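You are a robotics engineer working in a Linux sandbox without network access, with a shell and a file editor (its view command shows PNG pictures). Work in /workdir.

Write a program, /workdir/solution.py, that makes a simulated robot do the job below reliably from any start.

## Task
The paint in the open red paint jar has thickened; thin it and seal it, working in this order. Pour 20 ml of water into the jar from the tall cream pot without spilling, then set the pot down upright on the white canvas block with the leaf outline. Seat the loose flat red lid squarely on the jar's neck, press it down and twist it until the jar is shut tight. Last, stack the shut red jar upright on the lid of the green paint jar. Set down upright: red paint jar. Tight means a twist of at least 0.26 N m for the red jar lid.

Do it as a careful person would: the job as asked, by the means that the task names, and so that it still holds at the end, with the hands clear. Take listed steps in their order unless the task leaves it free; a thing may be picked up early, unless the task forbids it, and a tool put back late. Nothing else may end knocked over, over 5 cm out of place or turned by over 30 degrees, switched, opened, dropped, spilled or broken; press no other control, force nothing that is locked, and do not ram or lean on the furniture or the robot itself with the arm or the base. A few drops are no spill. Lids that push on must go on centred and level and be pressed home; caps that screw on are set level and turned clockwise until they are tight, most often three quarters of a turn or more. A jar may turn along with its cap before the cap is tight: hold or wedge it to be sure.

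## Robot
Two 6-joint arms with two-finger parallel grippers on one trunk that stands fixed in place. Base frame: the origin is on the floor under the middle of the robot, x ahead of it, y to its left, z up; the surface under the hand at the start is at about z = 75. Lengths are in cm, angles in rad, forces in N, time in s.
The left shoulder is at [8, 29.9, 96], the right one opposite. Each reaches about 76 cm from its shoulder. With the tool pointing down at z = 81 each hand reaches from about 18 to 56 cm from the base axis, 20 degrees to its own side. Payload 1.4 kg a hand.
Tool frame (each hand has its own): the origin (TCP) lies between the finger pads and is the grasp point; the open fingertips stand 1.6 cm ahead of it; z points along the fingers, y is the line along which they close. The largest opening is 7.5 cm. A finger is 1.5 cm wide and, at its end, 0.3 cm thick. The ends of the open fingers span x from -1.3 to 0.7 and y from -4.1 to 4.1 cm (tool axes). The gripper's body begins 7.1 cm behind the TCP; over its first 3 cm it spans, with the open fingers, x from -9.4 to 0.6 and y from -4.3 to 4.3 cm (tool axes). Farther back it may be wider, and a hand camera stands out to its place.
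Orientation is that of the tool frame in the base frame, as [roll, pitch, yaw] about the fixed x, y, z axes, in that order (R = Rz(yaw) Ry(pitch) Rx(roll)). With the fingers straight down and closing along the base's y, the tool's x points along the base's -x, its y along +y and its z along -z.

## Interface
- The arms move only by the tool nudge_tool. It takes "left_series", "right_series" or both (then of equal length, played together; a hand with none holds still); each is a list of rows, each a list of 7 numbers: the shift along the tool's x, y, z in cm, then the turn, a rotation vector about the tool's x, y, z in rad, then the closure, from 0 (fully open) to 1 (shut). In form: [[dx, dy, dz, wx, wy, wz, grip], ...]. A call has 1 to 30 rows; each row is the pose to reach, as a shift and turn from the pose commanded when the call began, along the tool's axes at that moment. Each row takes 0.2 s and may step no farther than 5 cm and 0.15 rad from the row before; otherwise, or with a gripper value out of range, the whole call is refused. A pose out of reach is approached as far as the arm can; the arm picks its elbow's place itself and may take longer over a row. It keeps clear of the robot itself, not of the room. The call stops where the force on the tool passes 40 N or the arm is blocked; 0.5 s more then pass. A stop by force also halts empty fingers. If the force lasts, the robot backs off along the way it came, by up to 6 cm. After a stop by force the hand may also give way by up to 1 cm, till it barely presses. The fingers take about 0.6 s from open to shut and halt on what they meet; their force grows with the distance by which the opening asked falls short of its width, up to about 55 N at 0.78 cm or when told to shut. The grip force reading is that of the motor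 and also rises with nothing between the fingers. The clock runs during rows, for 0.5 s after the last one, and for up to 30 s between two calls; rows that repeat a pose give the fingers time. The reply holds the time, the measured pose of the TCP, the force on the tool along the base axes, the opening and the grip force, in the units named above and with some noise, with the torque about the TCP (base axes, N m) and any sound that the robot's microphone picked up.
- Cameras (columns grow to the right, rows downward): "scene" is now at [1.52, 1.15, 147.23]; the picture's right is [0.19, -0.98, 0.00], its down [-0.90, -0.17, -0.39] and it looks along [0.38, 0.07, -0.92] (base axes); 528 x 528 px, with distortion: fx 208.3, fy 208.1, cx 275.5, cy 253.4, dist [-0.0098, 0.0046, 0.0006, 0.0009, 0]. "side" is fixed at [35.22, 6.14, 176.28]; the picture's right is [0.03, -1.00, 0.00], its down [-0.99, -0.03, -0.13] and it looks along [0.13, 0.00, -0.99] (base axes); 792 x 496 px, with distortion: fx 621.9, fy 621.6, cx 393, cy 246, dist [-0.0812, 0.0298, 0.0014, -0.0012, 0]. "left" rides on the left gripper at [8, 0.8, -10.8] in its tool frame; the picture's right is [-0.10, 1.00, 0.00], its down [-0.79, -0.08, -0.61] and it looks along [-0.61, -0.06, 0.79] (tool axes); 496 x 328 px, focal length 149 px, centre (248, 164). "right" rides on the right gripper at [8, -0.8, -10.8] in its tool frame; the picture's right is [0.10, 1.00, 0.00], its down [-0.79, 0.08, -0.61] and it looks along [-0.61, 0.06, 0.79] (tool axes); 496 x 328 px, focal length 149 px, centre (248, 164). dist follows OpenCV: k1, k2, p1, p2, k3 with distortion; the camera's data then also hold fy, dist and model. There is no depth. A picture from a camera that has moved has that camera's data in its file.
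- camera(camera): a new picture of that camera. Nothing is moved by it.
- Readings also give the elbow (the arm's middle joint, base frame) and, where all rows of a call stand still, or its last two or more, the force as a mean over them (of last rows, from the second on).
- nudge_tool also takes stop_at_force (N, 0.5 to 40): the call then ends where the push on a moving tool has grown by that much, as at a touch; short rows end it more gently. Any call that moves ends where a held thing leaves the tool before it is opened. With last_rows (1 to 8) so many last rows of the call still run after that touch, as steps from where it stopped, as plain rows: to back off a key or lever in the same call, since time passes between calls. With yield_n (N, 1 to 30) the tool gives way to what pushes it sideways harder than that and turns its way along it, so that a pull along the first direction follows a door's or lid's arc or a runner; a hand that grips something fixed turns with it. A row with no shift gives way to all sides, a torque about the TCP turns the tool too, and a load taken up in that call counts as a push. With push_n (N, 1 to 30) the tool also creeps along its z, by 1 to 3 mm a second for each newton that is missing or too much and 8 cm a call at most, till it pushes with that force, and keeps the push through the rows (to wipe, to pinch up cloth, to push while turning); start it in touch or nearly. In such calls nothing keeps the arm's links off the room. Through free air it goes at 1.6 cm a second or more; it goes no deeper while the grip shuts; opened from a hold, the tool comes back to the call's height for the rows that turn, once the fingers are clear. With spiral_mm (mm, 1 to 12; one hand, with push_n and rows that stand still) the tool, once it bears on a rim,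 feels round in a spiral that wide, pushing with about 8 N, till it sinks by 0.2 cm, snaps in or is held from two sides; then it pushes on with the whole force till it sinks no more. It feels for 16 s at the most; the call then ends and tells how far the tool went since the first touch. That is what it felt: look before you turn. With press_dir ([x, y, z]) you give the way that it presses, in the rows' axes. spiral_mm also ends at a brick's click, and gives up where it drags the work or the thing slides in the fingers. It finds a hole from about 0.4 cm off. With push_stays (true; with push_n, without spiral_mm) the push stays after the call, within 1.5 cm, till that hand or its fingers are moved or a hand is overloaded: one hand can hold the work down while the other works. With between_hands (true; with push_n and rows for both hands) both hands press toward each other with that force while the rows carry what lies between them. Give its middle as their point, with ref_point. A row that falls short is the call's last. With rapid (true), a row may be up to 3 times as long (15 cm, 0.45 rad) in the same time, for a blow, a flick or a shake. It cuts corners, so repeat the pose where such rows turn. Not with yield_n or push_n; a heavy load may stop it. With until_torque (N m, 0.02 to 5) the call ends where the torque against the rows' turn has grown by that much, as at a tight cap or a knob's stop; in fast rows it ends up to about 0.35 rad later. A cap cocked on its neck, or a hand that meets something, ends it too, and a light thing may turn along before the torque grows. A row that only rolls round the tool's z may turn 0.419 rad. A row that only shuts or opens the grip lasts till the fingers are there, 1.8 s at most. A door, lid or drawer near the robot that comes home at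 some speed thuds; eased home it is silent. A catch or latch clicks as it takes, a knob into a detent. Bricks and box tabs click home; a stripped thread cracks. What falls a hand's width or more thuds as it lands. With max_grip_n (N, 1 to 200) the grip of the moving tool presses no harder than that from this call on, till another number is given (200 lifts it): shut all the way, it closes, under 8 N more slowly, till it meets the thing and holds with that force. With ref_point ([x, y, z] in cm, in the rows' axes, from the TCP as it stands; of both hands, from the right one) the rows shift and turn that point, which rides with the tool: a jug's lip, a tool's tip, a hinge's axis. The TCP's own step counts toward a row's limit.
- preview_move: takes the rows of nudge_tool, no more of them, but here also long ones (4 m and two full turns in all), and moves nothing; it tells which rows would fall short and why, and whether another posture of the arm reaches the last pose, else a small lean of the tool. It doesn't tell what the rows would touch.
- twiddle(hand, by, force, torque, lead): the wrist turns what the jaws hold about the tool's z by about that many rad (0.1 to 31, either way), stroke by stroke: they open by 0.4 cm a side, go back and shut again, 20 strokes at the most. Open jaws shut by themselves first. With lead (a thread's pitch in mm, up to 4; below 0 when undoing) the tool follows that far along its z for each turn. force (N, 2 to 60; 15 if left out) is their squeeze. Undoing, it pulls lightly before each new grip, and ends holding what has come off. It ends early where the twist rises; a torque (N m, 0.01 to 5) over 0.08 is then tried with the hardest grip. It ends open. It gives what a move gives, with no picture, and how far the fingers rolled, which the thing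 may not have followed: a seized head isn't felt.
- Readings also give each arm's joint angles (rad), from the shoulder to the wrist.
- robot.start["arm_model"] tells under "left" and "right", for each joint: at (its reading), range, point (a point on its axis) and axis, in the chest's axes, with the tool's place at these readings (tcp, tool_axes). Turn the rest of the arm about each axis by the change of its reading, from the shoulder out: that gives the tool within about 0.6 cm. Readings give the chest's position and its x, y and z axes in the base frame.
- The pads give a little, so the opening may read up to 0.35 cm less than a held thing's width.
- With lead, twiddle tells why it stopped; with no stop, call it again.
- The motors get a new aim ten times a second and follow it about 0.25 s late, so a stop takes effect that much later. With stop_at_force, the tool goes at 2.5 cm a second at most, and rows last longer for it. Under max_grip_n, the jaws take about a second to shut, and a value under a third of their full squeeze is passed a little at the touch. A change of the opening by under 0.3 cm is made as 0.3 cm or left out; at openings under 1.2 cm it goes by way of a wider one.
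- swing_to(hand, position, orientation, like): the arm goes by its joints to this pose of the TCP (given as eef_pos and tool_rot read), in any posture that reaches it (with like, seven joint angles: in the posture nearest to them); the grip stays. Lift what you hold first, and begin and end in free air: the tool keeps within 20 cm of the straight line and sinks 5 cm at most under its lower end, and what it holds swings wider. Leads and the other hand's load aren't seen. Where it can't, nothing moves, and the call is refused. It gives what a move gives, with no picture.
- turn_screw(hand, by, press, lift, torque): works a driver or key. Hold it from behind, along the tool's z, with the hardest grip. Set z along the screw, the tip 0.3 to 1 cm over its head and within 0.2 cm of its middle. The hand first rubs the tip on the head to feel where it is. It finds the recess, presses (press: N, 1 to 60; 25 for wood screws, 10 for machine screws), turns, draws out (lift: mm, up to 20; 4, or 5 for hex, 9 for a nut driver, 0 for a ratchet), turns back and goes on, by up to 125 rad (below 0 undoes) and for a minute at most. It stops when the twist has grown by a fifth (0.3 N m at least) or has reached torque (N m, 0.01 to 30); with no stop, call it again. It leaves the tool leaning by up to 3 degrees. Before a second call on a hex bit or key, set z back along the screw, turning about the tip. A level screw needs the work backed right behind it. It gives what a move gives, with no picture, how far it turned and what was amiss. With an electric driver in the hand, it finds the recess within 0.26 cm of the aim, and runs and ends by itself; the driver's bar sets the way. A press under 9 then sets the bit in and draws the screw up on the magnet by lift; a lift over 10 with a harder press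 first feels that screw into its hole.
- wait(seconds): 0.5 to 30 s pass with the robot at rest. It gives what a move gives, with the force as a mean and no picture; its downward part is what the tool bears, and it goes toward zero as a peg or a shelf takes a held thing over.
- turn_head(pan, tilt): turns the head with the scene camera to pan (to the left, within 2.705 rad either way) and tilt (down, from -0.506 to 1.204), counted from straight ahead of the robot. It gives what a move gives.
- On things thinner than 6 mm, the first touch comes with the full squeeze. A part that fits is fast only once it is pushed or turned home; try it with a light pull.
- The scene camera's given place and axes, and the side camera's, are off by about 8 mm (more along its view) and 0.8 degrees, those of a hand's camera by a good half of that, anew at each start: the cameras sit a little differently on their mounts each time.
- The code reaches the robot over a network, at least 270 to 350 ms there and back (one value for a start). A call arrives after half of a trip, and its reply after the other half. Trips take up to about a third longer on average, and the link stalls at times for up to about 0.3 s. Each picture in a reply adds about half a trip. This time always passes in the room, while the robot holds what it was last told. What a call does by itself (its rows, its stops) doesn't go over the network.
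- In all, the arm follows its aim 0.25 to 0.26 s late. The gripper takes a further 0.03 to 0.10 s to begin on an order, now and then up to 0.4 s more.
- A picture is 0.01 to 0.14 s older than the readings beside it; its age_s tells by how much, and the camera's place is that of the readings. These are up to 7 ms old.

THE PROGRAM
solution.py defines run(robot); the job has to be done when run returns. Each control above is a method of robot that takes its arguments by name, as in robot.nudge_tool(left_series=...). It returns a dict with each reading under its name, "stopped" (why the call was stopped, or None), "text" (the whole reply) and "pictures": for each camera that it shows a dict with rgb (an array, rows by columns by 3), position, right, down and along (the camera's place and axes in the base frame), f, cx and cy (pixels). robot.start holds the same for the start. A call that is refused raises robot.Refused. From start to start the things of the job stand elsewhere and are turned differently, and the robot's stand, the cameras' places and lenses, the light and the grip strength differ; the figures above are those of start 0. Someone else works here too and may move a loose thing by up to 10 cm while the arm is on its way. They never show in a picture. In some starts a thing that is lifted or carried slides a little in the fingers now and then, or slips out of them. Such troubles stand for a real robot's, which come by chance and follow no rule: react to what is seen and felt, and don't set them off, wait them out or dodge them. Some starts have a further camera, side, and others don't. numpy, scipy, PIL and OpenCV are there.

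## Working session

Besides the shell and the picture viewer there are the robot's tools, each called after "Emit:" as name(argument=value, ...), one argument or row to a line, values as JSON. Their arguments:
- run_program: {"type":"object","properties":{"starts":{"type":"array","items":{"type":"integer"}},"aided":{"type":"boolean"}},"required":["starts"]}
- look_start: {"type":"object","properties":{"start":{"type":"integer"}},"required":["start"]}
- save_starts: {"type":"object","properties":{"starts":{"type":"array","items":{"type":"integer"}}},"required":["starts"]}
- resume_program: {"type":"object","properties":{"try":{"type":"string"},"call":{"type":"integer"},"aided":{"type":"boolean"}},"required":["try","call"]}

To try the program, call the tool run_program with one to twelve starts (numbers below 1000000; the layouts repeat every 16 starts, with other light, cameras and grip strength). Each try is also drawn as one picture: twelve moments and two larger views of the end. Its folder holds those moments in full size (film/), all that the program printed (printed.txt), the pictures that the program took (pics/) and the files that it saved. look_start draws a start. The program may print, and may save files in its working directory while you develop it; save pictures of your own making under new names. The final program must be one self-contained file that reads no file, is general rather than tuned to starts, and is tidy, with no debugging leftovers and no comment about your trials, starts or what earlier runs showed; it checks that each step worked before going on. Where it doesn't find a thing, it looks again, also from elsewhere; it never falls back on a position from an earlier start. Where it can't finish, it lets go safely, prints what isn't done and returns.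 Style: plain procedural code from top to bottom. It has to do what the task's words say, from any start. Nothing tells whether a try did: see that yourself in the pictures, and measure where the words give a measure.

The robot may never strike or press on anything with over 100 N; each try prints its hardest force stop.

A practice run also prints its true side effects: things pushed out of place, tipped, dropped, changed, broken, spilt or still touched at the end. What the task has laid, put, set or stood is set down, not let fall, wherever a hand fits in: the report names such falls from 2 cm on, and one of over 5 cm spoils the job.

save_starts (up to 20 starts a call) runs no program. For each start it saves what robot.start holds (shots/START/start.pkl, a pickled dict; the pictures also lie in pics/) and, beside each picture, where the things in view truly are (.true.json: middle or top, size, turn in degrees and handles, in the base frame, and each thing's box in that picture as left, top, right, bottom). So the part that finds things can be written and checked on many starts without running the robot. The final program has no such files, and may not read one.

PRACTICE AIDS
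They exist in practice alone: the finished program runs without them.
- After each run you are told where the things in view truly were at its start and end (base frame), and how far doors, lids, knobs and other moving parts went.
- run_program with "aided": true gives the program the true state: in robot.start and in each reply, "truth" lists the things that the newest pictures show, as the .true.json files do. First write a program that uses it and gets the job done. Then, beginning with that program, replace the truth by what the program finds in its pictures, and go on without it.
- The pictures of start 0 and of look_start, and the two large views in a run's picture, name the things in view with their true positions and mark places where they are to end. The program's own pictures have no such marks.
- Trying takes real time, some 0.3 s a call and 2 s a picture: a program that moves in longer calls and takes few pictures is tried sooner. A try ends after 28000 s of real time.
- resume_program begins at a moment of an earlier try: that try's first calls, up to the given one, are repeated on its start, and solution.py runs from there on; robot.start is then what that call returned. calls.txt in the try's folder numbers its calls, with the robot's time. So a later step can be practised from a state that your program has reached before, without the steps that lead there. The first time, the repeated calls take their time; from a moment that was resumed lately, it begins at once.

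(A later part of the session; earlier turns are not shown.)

Emit:
run_program(
  starts=[203,205,206,207,208,209,210,211,212,213,214,215],
  aided=true,
)

```text
start 203: the program ran to its end; ended at 610 s after 306 calls; force stops 0; side effects: spilled 4 ml or g; something was spilt; picture: runs/047_start203/film.png
truly, at the start (base frame, cm): brush pot middle [41.6, 1.4, 80.0], turned -5.0 degrees; red paint jar middle [45.4, 32.7, 78.0], turned -100.0 degrees; leaf canvas block middle [40.0, -12.0, 75.8], turned -172.0 degrees; green paint jar middle [58.0, 19.4, 78.0], turned -45.0 degrees; red jar lid middle [37.0, 27.4, 75.7], turned -180.0 degrees; juice cup middle [68.6, -21.0, 79.9], turned 180.0 degrees; water bottle middle [78.2, -30.6, 89.4], turned 158.0 degrees; green jar lid middle [58.0, 19.4, 80.6], turned -45.0 degrees; green bottle cap middle [78.2, -30.6, 103.3], turned 158.0 degrees; bottle side tripod leg middle [77.2, -48.8, 76.3], turned to -0.0 degrees (shut 0.0, open 72.0)
truly, at the end (base frame, cm): brush pot middle [40.1, -12.2, 81.6], turned -38.0 degrees; red paint jar middle [58.2, 19.4, 84.3], turned -120.0 degrees; leaf canvas block middle [40.0, -12.0, 75.8], turned -172.0 degrees; green paint jar middle [58.0, 19.4, 78.0], turned -45.0 degrees; sponge middle [58.0, 57.0, 76.6]
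truly, parts that move: bottle side tripod leg turns from 0 (shut) to 72 (open) degrees: -0 at the start, -0 to -0 on the way, -0 at the end
#129 poured 21 ml
#270 the lid is tight: 0.64 N m read
#306 done

start 205: the program ran to its end; ended at 599 s after 310 calls; force stops 0; side effects: none; picture: runs/047_start205/film.png
truly, at the start (base frame, cm): brush pot middle [40.4, -11.2, 80.0], turned -41.0 degrees; red paint jar middle [37.1, 8.5, 78.0], turned -173.0 degrees; leaf canvas block middle [34.2, -31.2, 75.8], turned 76.0 degrees; green paint jar middle [58.0, -9.3, 78.0], turned -45.0 degrees; red jar lid middle [37.0, -1.3, 75.7], turned 180.0 degrees; green jar lid middle [58.0, -9.3, 80.6], turned -45.0 degrees
truly, at the end (base frame, cm): brush pot middle [34.2, -31.0, 81.6], turned -81.0 degrees; red paint jar middle [57.8, -9.4, 84.3], turned 69.0 degrees; leaf canvas block middle [34.2, -31.2, 75.8], turned 76.0 degrees; green paint jar middle [58.0, -9.3, 78.0], turned -45.0 degrees; sponge middle [58.0, 57.0, 76.6]
truly, parts that move: bottle side tripod leg turns from 0 (shut) to 72 (open) degrees: -0 at the start, -0 to -0 on the way, -0 at the end
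#132 poured 18 ml
#273 the lid is tight: 0.69 N m read
#310 done

start 206: the program ran to its end; ended at 674 s after 318 calls; force stops 0; side effects: none; picture: runs/047_start206/film.png
truly, at the start (base frame, cm): brush pot middle [32.0, 7.7, 80.0], turned 104.0 degrees; red paint jar middle [43.8, 24.2, 78.0], turned -60.0 degrees; leaf canvas block middle [41.8, -18.3, 75.8], turned -36.0 degrees; green paint jar middle [53.0, 11.0, 78.0], turned -45.0 degrees; juice cup middle [63.6, -21.0, 79.9], turned 180.0 degrees; red jar lid middle [32.0, 19.0, 75.7], turned -180.0 degrees; water bottle middle [73.2, -30.6, 89.4], turned 158.0 degrees; green jar lid middle [53.0, 11.0, 80.6], turned -45.0 degrees; green bottle cap middle [73.2, -30.6, 103.3], turned 158.0 degrees; bottle side tripod leg middle [72.2, -48.8, 76.3], turned to -0.0 degrees (shut 0.0, open 72.0); camera swivel middle [75.1, -52.0, 92.4], turned to -0.0 degrees (shut -90.0, open 90.0); stick camera middle [75.1, -52.1, 83.7], turned 158.0 degrees; camera head middle [75.1, -52.0, 94.7], turned to -0.0 degrees (shut -30.0, open 30.0); yellow jar lid middle [63.0, 9.8, 80.6], turned -36.0 degrees; pink rinse cup middle [81.9, -41.0, 80.0], turned -180.0 degrees; yellow paint jar middle [63.0, 9.8, 78.0], turned -36.0 degrees
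truly, at the end (base frame, cm): brush pot middle [40.6, -19.1, 81.6], turned 84.0 degrees; red paint jar middle [52.9, 11.2, 84.3], turned -9.0 degrees; leaf canvas block middle [41.8, -18.3, 75.8], turned -36.0 degrees; green paint jar middle [53.0, 11.0, 78.0], turned -45.0 degrees; sponge middle [53.0, 57.0, 76.6]
truly, parts that move: bottle side tripod leg turns from 0 (shut) to 72 (open) degrees: -0 at the start, -0 to -0 on the way, -0 at the end; camera swivel turns from -90 (shut) to 90 (open) degrees: -0 at the start, -0 to -0 on the way, -0 at the end; camera head turns from -30 (shut) to 30 (open) degrees: -0 at the start, -0 to -0 on the way, -0 at the end; back tripod leg turns from 0 (shut) to 72 (open) degrees: -0 at the start, -0 to -0 on the way, -0 at the end
#129 poured 20 ml
#284 the lid is tight: 0.68 N m read
#318 done

start 207: the program ran to its end; ended at 341 s after 137 calls; force stops 0; side effects: none; picture: runs/047_start207/film.png
truly, at the start (base frame, cm): brush pot middle [40.3, -5.9, 80.0], turned 102.0 degrees; red paint jar middle [48.9, 38.1, 78.0], turned -134.0 degrees; leaf canvas block middle [46.4, -21.8, 75.8], turned 88.0 degrees; green paint jar middle [58.0, 11.4, 78.0], turned -45.0 degrees; red jar lid middle [37.0, 19.4, 75.7], turned -180.0 degrees; juice cup middle [68.6, -16.0, 79.9], turned 180.0 degrees; green jar lid middle [58.0, 11.4, 80.6], turned -45.0 degrees; water bottle middle [78.2, -25.6, 89.4], turned 158.0 degrees; green bottle cap middle [78.2, -25.6, 103.3], turned 158.0 degrees; bottle side tripod leg middle [77.2, -43.8, 76.3], turned to -0.0 degrees (shut 0.0, open 72.0); camera swivel middle [80.1, -47.0, 92.4], turned to -0.0 degrees (shut -90.0, open 90.0); stick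 camera middle [80.1, -47.1, 83.7], turned 158.0 degrees; camera head middle [80.1, -47.0, 94.7], turned to -0.0 degrees (shut -30.0, open 30.0); framed basket painting middle [65.7, -64.2, 101.9], turned 144.0 degrees
truly, at the end (base frame, cm): brush pot middle [40.3, -5.9, 80.0], turned 102.0 degrees; red paint jar middle [48.9, 38.1, 78.0], turned -134.0 degrees; leaf canvas block middle [46.4, -21.8, 75.8], turned 88.0 degrees; green paint jar middle [58.0, 11.4, 78.0], turned -45.0 degrees; red jar lid middle [37.0, 19.4, 75.7], turned -180.0 degrees
truly, parts that move: bottle side tripod leg turns from 0 (shut) to 72 (open) degrees: -0 at the start, -0 to -0 on the way, -0 at the end; camera swivel turns from -90 (shut) to 90 (open) degrees: -0 at the start, -0 to -0 on the way, -0 at the end; camera head turns from -30 (shut) to 30 (open) degrees: -0 at the start, -0 to -0 on the way, -0 at the end
#58 no hand can bring the red jar to [38  4 75]
#69 no hand can bring the red jar to [38  4 75]
#80 no hand can bring the red jar to [38  4 75]
#91 no hand can bring the red jar to [38  4 75]
#102 no hand can bring the red jar to [38  4 75]
#113 no hand can bring the red jar to [38  4 75]
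#124 no hand can bring the red jar to [38  4 75]
#135 no hand can bring the red jar to [38  4 75]
#137 not done: pouring 20 ml of water into the red jar; standing the pot on the leaf canvas; shutting the red jar tight; stacking the red jar on the green jar

start 208: the program ran to its end; ended at 699 s after 358 calls; force stops 0; side effects: none; picture: runs/047_start208/film.png
truly, at the start (base frame, cm): brush pot middle [50.1, 9.2, 80.0], turned -2.0 degrees; red paint jar middle [53.0, 31.9, 78.0], turned -171.0 degrees; leaf canvas block middle [42.8, -15.1, 75.8], turned 84.0 degrees; green paint jar middle [63.0, 11.8, 78.0], turned -45.0 degrees; red jar lid middle [42.0, 19.8, 75.7], turned -180.0 degrees; juice cup middle [73.6, -16.0, 79.9], turned 180.0 degrees; green jar lid middle [63.0, 11.8, 80.6], turned -45.0 degrees; water bottle middle [83.2, -25.6, 89.4], turned 158.0 degrees
truly, at the end (base frame, cm): brush pot middle [42.4, -15.4, 81.6], turned -33.0 degrees; red paint jar middle [63.6, 11.7, 84.3], turned 1.0 degrees; leaf canvas block middle [42.8, -15.1, 75.8], turned 84.0 degrees; green paint jar middle [63.0, 11.8, 78.0], turned -45.0 degrees
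#123 poured 20 ml
#322 the lid is tight: 0.83 N m read
#358 done

start 209: the program ran to its end; ended at 725 s after 394 calls; force stops 0; side effects: none; picture: runs/047_start209/film.png
truly, at the start (base frame, cm): brush pot middle [30.3, -20.0, 80.0], turned -130.0 degrees; red paint jar middle [41.3, -1.4, 78.0], turned 88.0 degrees; leaf canvas block middle [18.9, -45.2, 75.8], turned -121.0 degrees; green paint jar middle [37.4, -27.5, 78.0], turned -90.0 degrees; green jar lid middle [37.4, -27.5, 80.6], turned -90.0 degrees; yellow jar lid middle [43.6, -35.4, 80.6], turned -81.0 degrees; yellow paint jar middle [43.6, -35.4, 78.0], turned -81.0 degrees; red jar lid middle [28.2, -7.0, 75.7], turned 135.0 degrees; juice cup middle [37.2, -59.9, 79.9], turned 135.0 degrees
truly, at the end (base frame, cm): brush pot middle [18.2, -48.4, 81.6], turned 129.0 degrees; red paint jar middle [37.7, -27.7, 84.3], turned -177.0 degrees; leaf canvas block middle [18.9, -45.2, 75.8], turned -122.0 degrees; green paint jar middle [37.4, -27.5, 78.0], turned -90.0 degrees; red jar lid middle [37.7, -27.7, 87.0], turned 64.0 degrees; green jar lid middle [37.4, -27.5, 80.6], turned -90.0 degrees; juice cup middle [37.2, -59.9, 79.9], turned 135.0 degrees; yellow jar lid middle [43.6, -35.4, 80.6], turned -81.0 degrees; yellow paint jar middle [43.6, -35.4, 78.0], turned -81.0 degrees; green bottle cap middle [37.2, -73.4, 103.3], turned 113.0 degrees; water bottle middle [37.2, -73.4, 89.4], turned 113.0 degrees
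truly, parts that move: bottle side tripod leg turns from 0 (shut) to 72 (open) degrees: -0 at the start, -0 to -0 on the way, -0 at the end; camera swivel turns from -90 (shut) to 90 (open) degrees: -0 at the start, -0 to -0 on the way, -0 at the end; camera head turns from -30 (shut) to 30 (open) degrees: -0 at the start, -0 to -0 on the way, -0 at the end; front tripod leg turns from 0 (shut) to 72 (open) degrees: -0 at the start, -0 to -0 on the way, -0 at the end
#101 poured 19 ml
#376 the lid is tight: 0.68 N m read
#394 done

start 210: the program ran to its end; ended at 672 s after 353 calls; force stops 0; side effects: none; picture: runs/047_start210/film.png
truly, at the start (base frame, cm): brush pot middle [43.5, -4.1, 80.0], turned 79.0 degrees; red paint jar middle [46.0, 14.7, 78.0], turned -15.0 degrees; leaf canvas block middle [39.4, -16.4, 75.8], turned -179.0 degrees; green paint jar middle [61.8, -3.0, 78.0], turned -45.0 degrees; red jar lid middle [40.8, 5.0, 75.7], turned -180.0 degrees; green jar lid middle [61.8, -3.0, 80.6], turned -45.0 degrees
truly, at the end (base frame, cm): brush pot middle [38.7, -16.8, 81.6], turned 118.0 degrees; red paint jar middle [61.2, -3.5, 84.3], turned 179.0 degrees; leaf canvas block middle [39.4, -16.4, 75.8], turned -179.0 degrees; green paint jar middle [61.8, -3.0, 78.0], turned -45.0 degrees; sponge middle [53.0, 52.0, 76.6]
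#137 poured 19 ml
#314 the lid is tight: 0.70 N m read
#353 done

start 211: the program ran to its end; ended at 578 s after 281 calls; force stops 0; side effects: spilled 3 ml or g; something was spilt; picture: runs/047_start211/film.png
truly, at the start (base frame, cm): brush pot middle [40.4, 2.7, 80.0], turned -126.0 degrees; red paint jar middle [38.9, 24.0, 78.0], turned 12.0 degrees; leaf canvas block middle [40.0, -16.9, 75.8], turned -168.0 degrees; green paint jar middle [59.6, 7.0, 78.0], turned -45.0 degrees; red jar lid middle [38.6, 15.0, 75.7], turned -180.0 degrees; juice cup middle [63.6, -16.0, 79.9], turned 180.0 degrees; water bottle middle [73.2, -25.6, 89.4], turned 158.0 degrees; green bottle cap middle [73.2, -25.6, 103.3], turned 158.0 degrees; bottle side tripod leg middle [72.2, -43.8, 76.3], turned to -0.0 degrees (shut 0.0, open 72.0); camera swivel middle [75.1, -47.0, 92.4], turned to -0.0 degrees (shut -90.0, open 90.0); stick camera middle [75.1, -47.1, 83.7], turned 158.0 degrees; camera head middle [75.1, -47.0, 94.7], turned to -0.0 degrees (shut -30.0, open 30.0); green jar lid middle [59.6, 7.0, 80.6], turned -45.0 degrees; back tripod leg middle [74.1, -51.2, 76.3], turned to -0.0 degrees (shut 0.0, open 72.0); table easel middle [64.8, -64.3, 95.8], turned 144.0 degrees; framed basket painting middle [60.7, -64.2, 101.9], turned 144.0 degrees
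truly, at the end (base frame, cm): brush pot middle [39.8, -17.2, 81.6], turned -112.0 degrees; red paint jar middle [60.1, 6.9, 84.3], turned -163.0 degrees; leaf canvas block middle [40.0, -16.9, 75.8], turned -168.0 degrees; green paint jar middle [59.6, 7.0, 78.0], turned -45.0 degrees; sponge middle [53.0, 62.0, 76.6]; framed basket painting middle [60.7, -64.2, 101.9], turned 144.0 degrees
truly, parts that move: bottle side tripod leg turns from 0 (shut) to 72 (open) degrees: -0 at the start, -0 to -0 on the way, -0 at the end; camera swivel turns from -90 (shut) to 90 (open) degrees: -0 at the start, -0 to -0 on the way, -0 at the end; camera head turns from -30 (shut) to 30 (open) degrees: -0 at the start, -0 to -0 on the way, -0 at the end; back tripod leg turns from 0 (shut) to 72 (open) degrees: -0 at the start, -0 to -0 on the way, -0 at the end
#132 poured 21 ml
#240 the lid is tight: 0.73 N m read
#281 done

start 212: the program ran to its end; ended at 682 s after 331 calls; force stops 0; side effects: none; picture: runs/047_start212/film.png
truly, at the start (base frame, cm): brush pot middle [50.0, -11.3, 80.0], turned 180.0 degrees; red paint jar middle [50.8, -2.9, 78.0], turned -106.0 degrees; leaf canvas block middle [52.6, -31.5, 75.8], turned 122.0 degrees; green paint jar middle [63.0, -5.3, 78.0], turned -45.0 degrees; red jar lid middle [42.0, 2.7, 75.7], turned 180.0 degrees; green jar lid middle [63.0, -5.3, 80.6], turned -45.0 degrees
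truly, at the end (base frame, cm): brush pot middle [52.1, -31.3, 81.6], turned 164.0 degrees; red paint jar middle [62.7, -5.9, 84.3], turned -48.0 degrees; leaf canvas block middle [52.6, -31.5, 75.8], turned 122.0 degrees; green paint jar middle [63.0, -5.3, 78.0], turned -45.0 degrees
truly, parts that move: bottle side tripod leg turns from 0 (shut) to 72 (open) degrees: -0 at the start, -0 to -0 on the way, -0 at the end; camera swivel turns from -90 (shut) to 90 (open) degrees: -0 at the start, -0 to -0 on the way, -0 at the end; camera head turns from -30 (shut) to 30 (open) degrees: -0 at the start, -0 to -0 on the way, -0 at the end; back tripod leg turns from 0 (shut) to 72 (open) degrees: -0 at the start, -0 to -0 on the way, -0 at the end
#68   [68] STOPPED stopped in row 9 (left hand): the held thing left the tool; the commanded pose is now the measured one
#68   [68] stopped in row 9 (left hand) : the held thing left the tool; the commanded pose is now the measured one
#68 the red jar slipped from the left hand
#165 poured 20 ml
#288 the lid is tight: 0.62 N m read
#331 done

start 213: the program ran to its end; ended at 711 s after 357 calls; force stops 0; side effects: none; picture: runs/047_start213/film.png
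truly, at the start (base frame, cm): brush pot middle [43.2, -9.7, 80.0], turned 160.0 degrees; red paint jar middle [46.5, 13.8, 78.0], turned -79.0 degrees; leaf canvas block middle [49.4, -25.4, 75.8], turned -2.0 degrees; green paint jar middle [67.8, -3.0, 78.0], turned -45.0 degrees; red jar lid middle [46.8, 5.0, 75.7], turned 180.0 degrees
truly, at the end (base frame, cm): brush pot middle [49.2, -25.5, 81.6], turned 139.0 degrees; red paint jar middle [67.2, -3.6, 84.3], turned -137.0 degrees; leaf canvas block middle [49.4, -25.4, 75.8], turned -2.0 degrees; green paint jar middle [67.8, -3.0, 78.0], turned -45.0 degrees; sponge middle [58.0, 52.0, 76.6]
truly, parts that move: bottle side tripod leg turns from 0 (shut) to 72 (open) degrees: -0 at the start, -0 to -0 on the way, -0 at the end; camera swivel turns from -90 (shut) to 90 (open) degrees: -0 at the start, -0 to -0 on the way, -0 at the end; camera head turns from -30 (shut) to 30 (open) degrees: -0 at the start, -0 to -0 on the way, -0 at the end
#96 the pot isn't where it was
#164 poured 21 ml
#318 the lid is tight: 0.88 N m read
#357 done

start 214: the program ran to its end; ended at 824 s after 390 calls; force stops 0; side effects: something was spilt; picture: runs/047_start214/film.png
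truly, at the start (base frame, cm): brush pot middle [41.8, 7.5, 80.0], turned -167.0 degrees; red paint jar middle [49.6, 34.4, 78.0], turned 130.0 degrees; leaf canvas block middle [46.1, -13.1, 75.8], turned 37.0 degrees; green paint jar middle [58.0, 12.2, 78.0], turned -45.0 degrees; red jar lid middle [37.0, 20.2, 75.7], turned -180.0 degrees; juice cup middle [68.6, -21.0, 79.9], turned 180.0 degrees; water bottle middle [78.2, -30.6, 89.4], turned 158.0 degrees; green jar lid middle [58.0, 12.2, 80.6], turned -45.0 degrees; green bottle cap middle [78.2, -30.6, 103.3], turned 158.0 degrees; bottle side tripod leg middle [77.2, -48.8, 76.3], turned to -0.0 degrees (shut 0.0, open 72.0)
truly, at the end (base frame, cm): brush pot middle [46.1, -13.4, 81.6], turned 152.0 degrees; red paint jar middle [58.2, 11.8, 84.3], turned -160.0 degrees; leaf canvas block middle [46.1, -13.1, 75.8], turned 37.0 degrees; green paint jar middle [58.0, 12.2, 78.0], turned -45.0 degrees; sponge middle [58.0, 57.0, 76.6]
truly, parts that move: bottle side tripod leg turns from 0 (shut) to 72 (open) degrees: -0 at the start, -0 to -0 on the way, -0 at the end; ink pad lid turns from 0 (shut) to 175 (open) degrees: 175 at the start, 175 to 175 on the way, 175 at the end
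#152 the jar can't be stood ready for pouring
#234 poured 23 ml
#235 the level shows 23 ml instead of 20 ml
#339 the lid is tight: 0.80 N m read
#358   [358] STOPPED stopped in row 8 (left hand): the held thing left the tool; the commanded pose is now the measured one
#358   [358] stopped in row 8 (left hand) : the held thing left the tool; the commanded pose is now the measured one
#358 the red jar slipped from the left hand
#390 done

start 215: the program ran to its end; ended at 621 s after 315 calls; force stops 0; side effects: none; picture: runs/047_start215/film.png
truly, at the start (base frame, cm): brush pot middle [47.6, -19.7, 80.0], turned 22.0 degrees; red paint jar middle [43.5, 7.5, 78.0], turned 51.0 degrees; leaf canvas block middle [37.4, -36.8, 75.8], turned -58.0 degrees; green paint jar middle [58.0, -10.7, 78.0], turned -45.0 degrees; red jar lid middle [37.0, -2.7, 75.7], turned 180.0 degrees; green jar lid middle [58.0, -10.7, 80.6], turned -45.0 degrees; juice cup middle [68.6, -21.0, 79.9], turned 180.0 degrees; yellow jar lid middle [68.0, -11.9, 80.6], turned -36.0 degrees
truly, at the end (base frame, cm): brush pot middle [37.2, -37.2, 81.6], turned -47.0 degrees; red paint jar middle [57.8, -10.7, 84.3], turned -55.0 degrees; leaf canvas block middle [37.4, -36.8, 75.8], turned -58.0 degrees; green paint jar middle [58.0, -10.7, 78.0], turned -45.0 degrees; sponge middle [58.0, 57.0, 76.6]
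truly, parts that move: bottle side tripod leg turns from 0 (shut) to 72 (open) degrees: -0 at the start, -0 to -0 on the way, -0 at the end; camera swivel turns from -90 (shut) to 90 (open) degrees: -0 at the start, -0 to -0 on the way, -0 at the end; camera head turns from -30 (shut) to 30 (open) degrees: -0 at the start, -0 to -0 on the way, -0 at the end
#92 the pot isn't where it was
#145 poured 23 ml
#146 the level shows 23 ml instead of 20 ml
#275 the lid is tight: 0.67 N m read
#315 done
```

```bash
cd /workdir/dev; ls; wc -l p*.py; ls ../runs | tail -20
```

```text
M_005_start0.pkl
M_005_start5.pkl
M_005_start6.pkl
P_005_start0.pkl
P_005_start5.pkl
P_005_start6.pkl
a1.py
ba.py
ba2.py
ba3.py
build.sh
cache
common.py
core.py
devwrap.py
ds.py
e.py
e1.py
e10.py
e11.py
e12.py
e13.py
e14.py
e15.py
e16.py
e17.py
e18.py
e19.py
e2.py
e3.py
e4.py
e5.py
e6.py
e7.py
e7a.py
e8.py
e9.py
ed.py
fake.py
g_005_start0.png
g_005_start5.png
g_005_start6.png
kin.py
lg.py
lib0.py
m.png
m2.png
m_side.png
mkset.py
mont.py
o1.py
o2.py
o_005_start0.txt
o_005_start5.txt
o_005_start6.txt
off.py
old_p3.txt
old_p4.txt
old_p5.txt
p1_arm.py
p2_cam.py
p3_find.py
p4_plan.py
p5_hand.py
p6_survey.py
p7_pour.py
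p8_gauge.py
p8_seal.py
p9_run.py
s1.txt
s2.txt
sim.py
t1.py
t10.py
t11.py
t12.py
t13.py
t14.py
t15.py
t16.py
t17.py
t18.py
t19.py
t2.py
t20.py
t21.py
t22.py
t23.py
t24.py
t25.py
t26.py
t27.py
t28.py
t29.py
t3.py
t30.py
t31.py
t32.py
t33.py
t34.py
t35.py
t36.py
t37.py
t38.py
t39.py
t4.py
t40.py
t41.py
t42.py
t43.py
t44.py
t45.py
t46.py
t47.py
t48.py
t49.py
t5.py
t50.py
t51.py
t52.py
t53.py
t54.py
t55.py
t56.py
t57.py
t58.py
t59.py
t6.py
t60.py
t7.py
t8.py
t9.py
tail.sh
x0.py
  300 p1_arm.py
  171 p2_cam.py
   86 p3_find.py
  167 p4_plan.py
  205 p5_hand.py
  190 p6_survey.py
   79 p7_pour.py
   86 p8_gauge.py
  168 p8_seal.py
  130 p9_run.py
 1582 total
042_start105
042_start107
042_start110
042_start98
043_start110
044_start101
045_start110
046_start110
047_start203
047_start205
047_start206
047_start207
047_start208
047_start209
047_start210
047_start211
047_start212
047_start213
047_start214
047_start215
```

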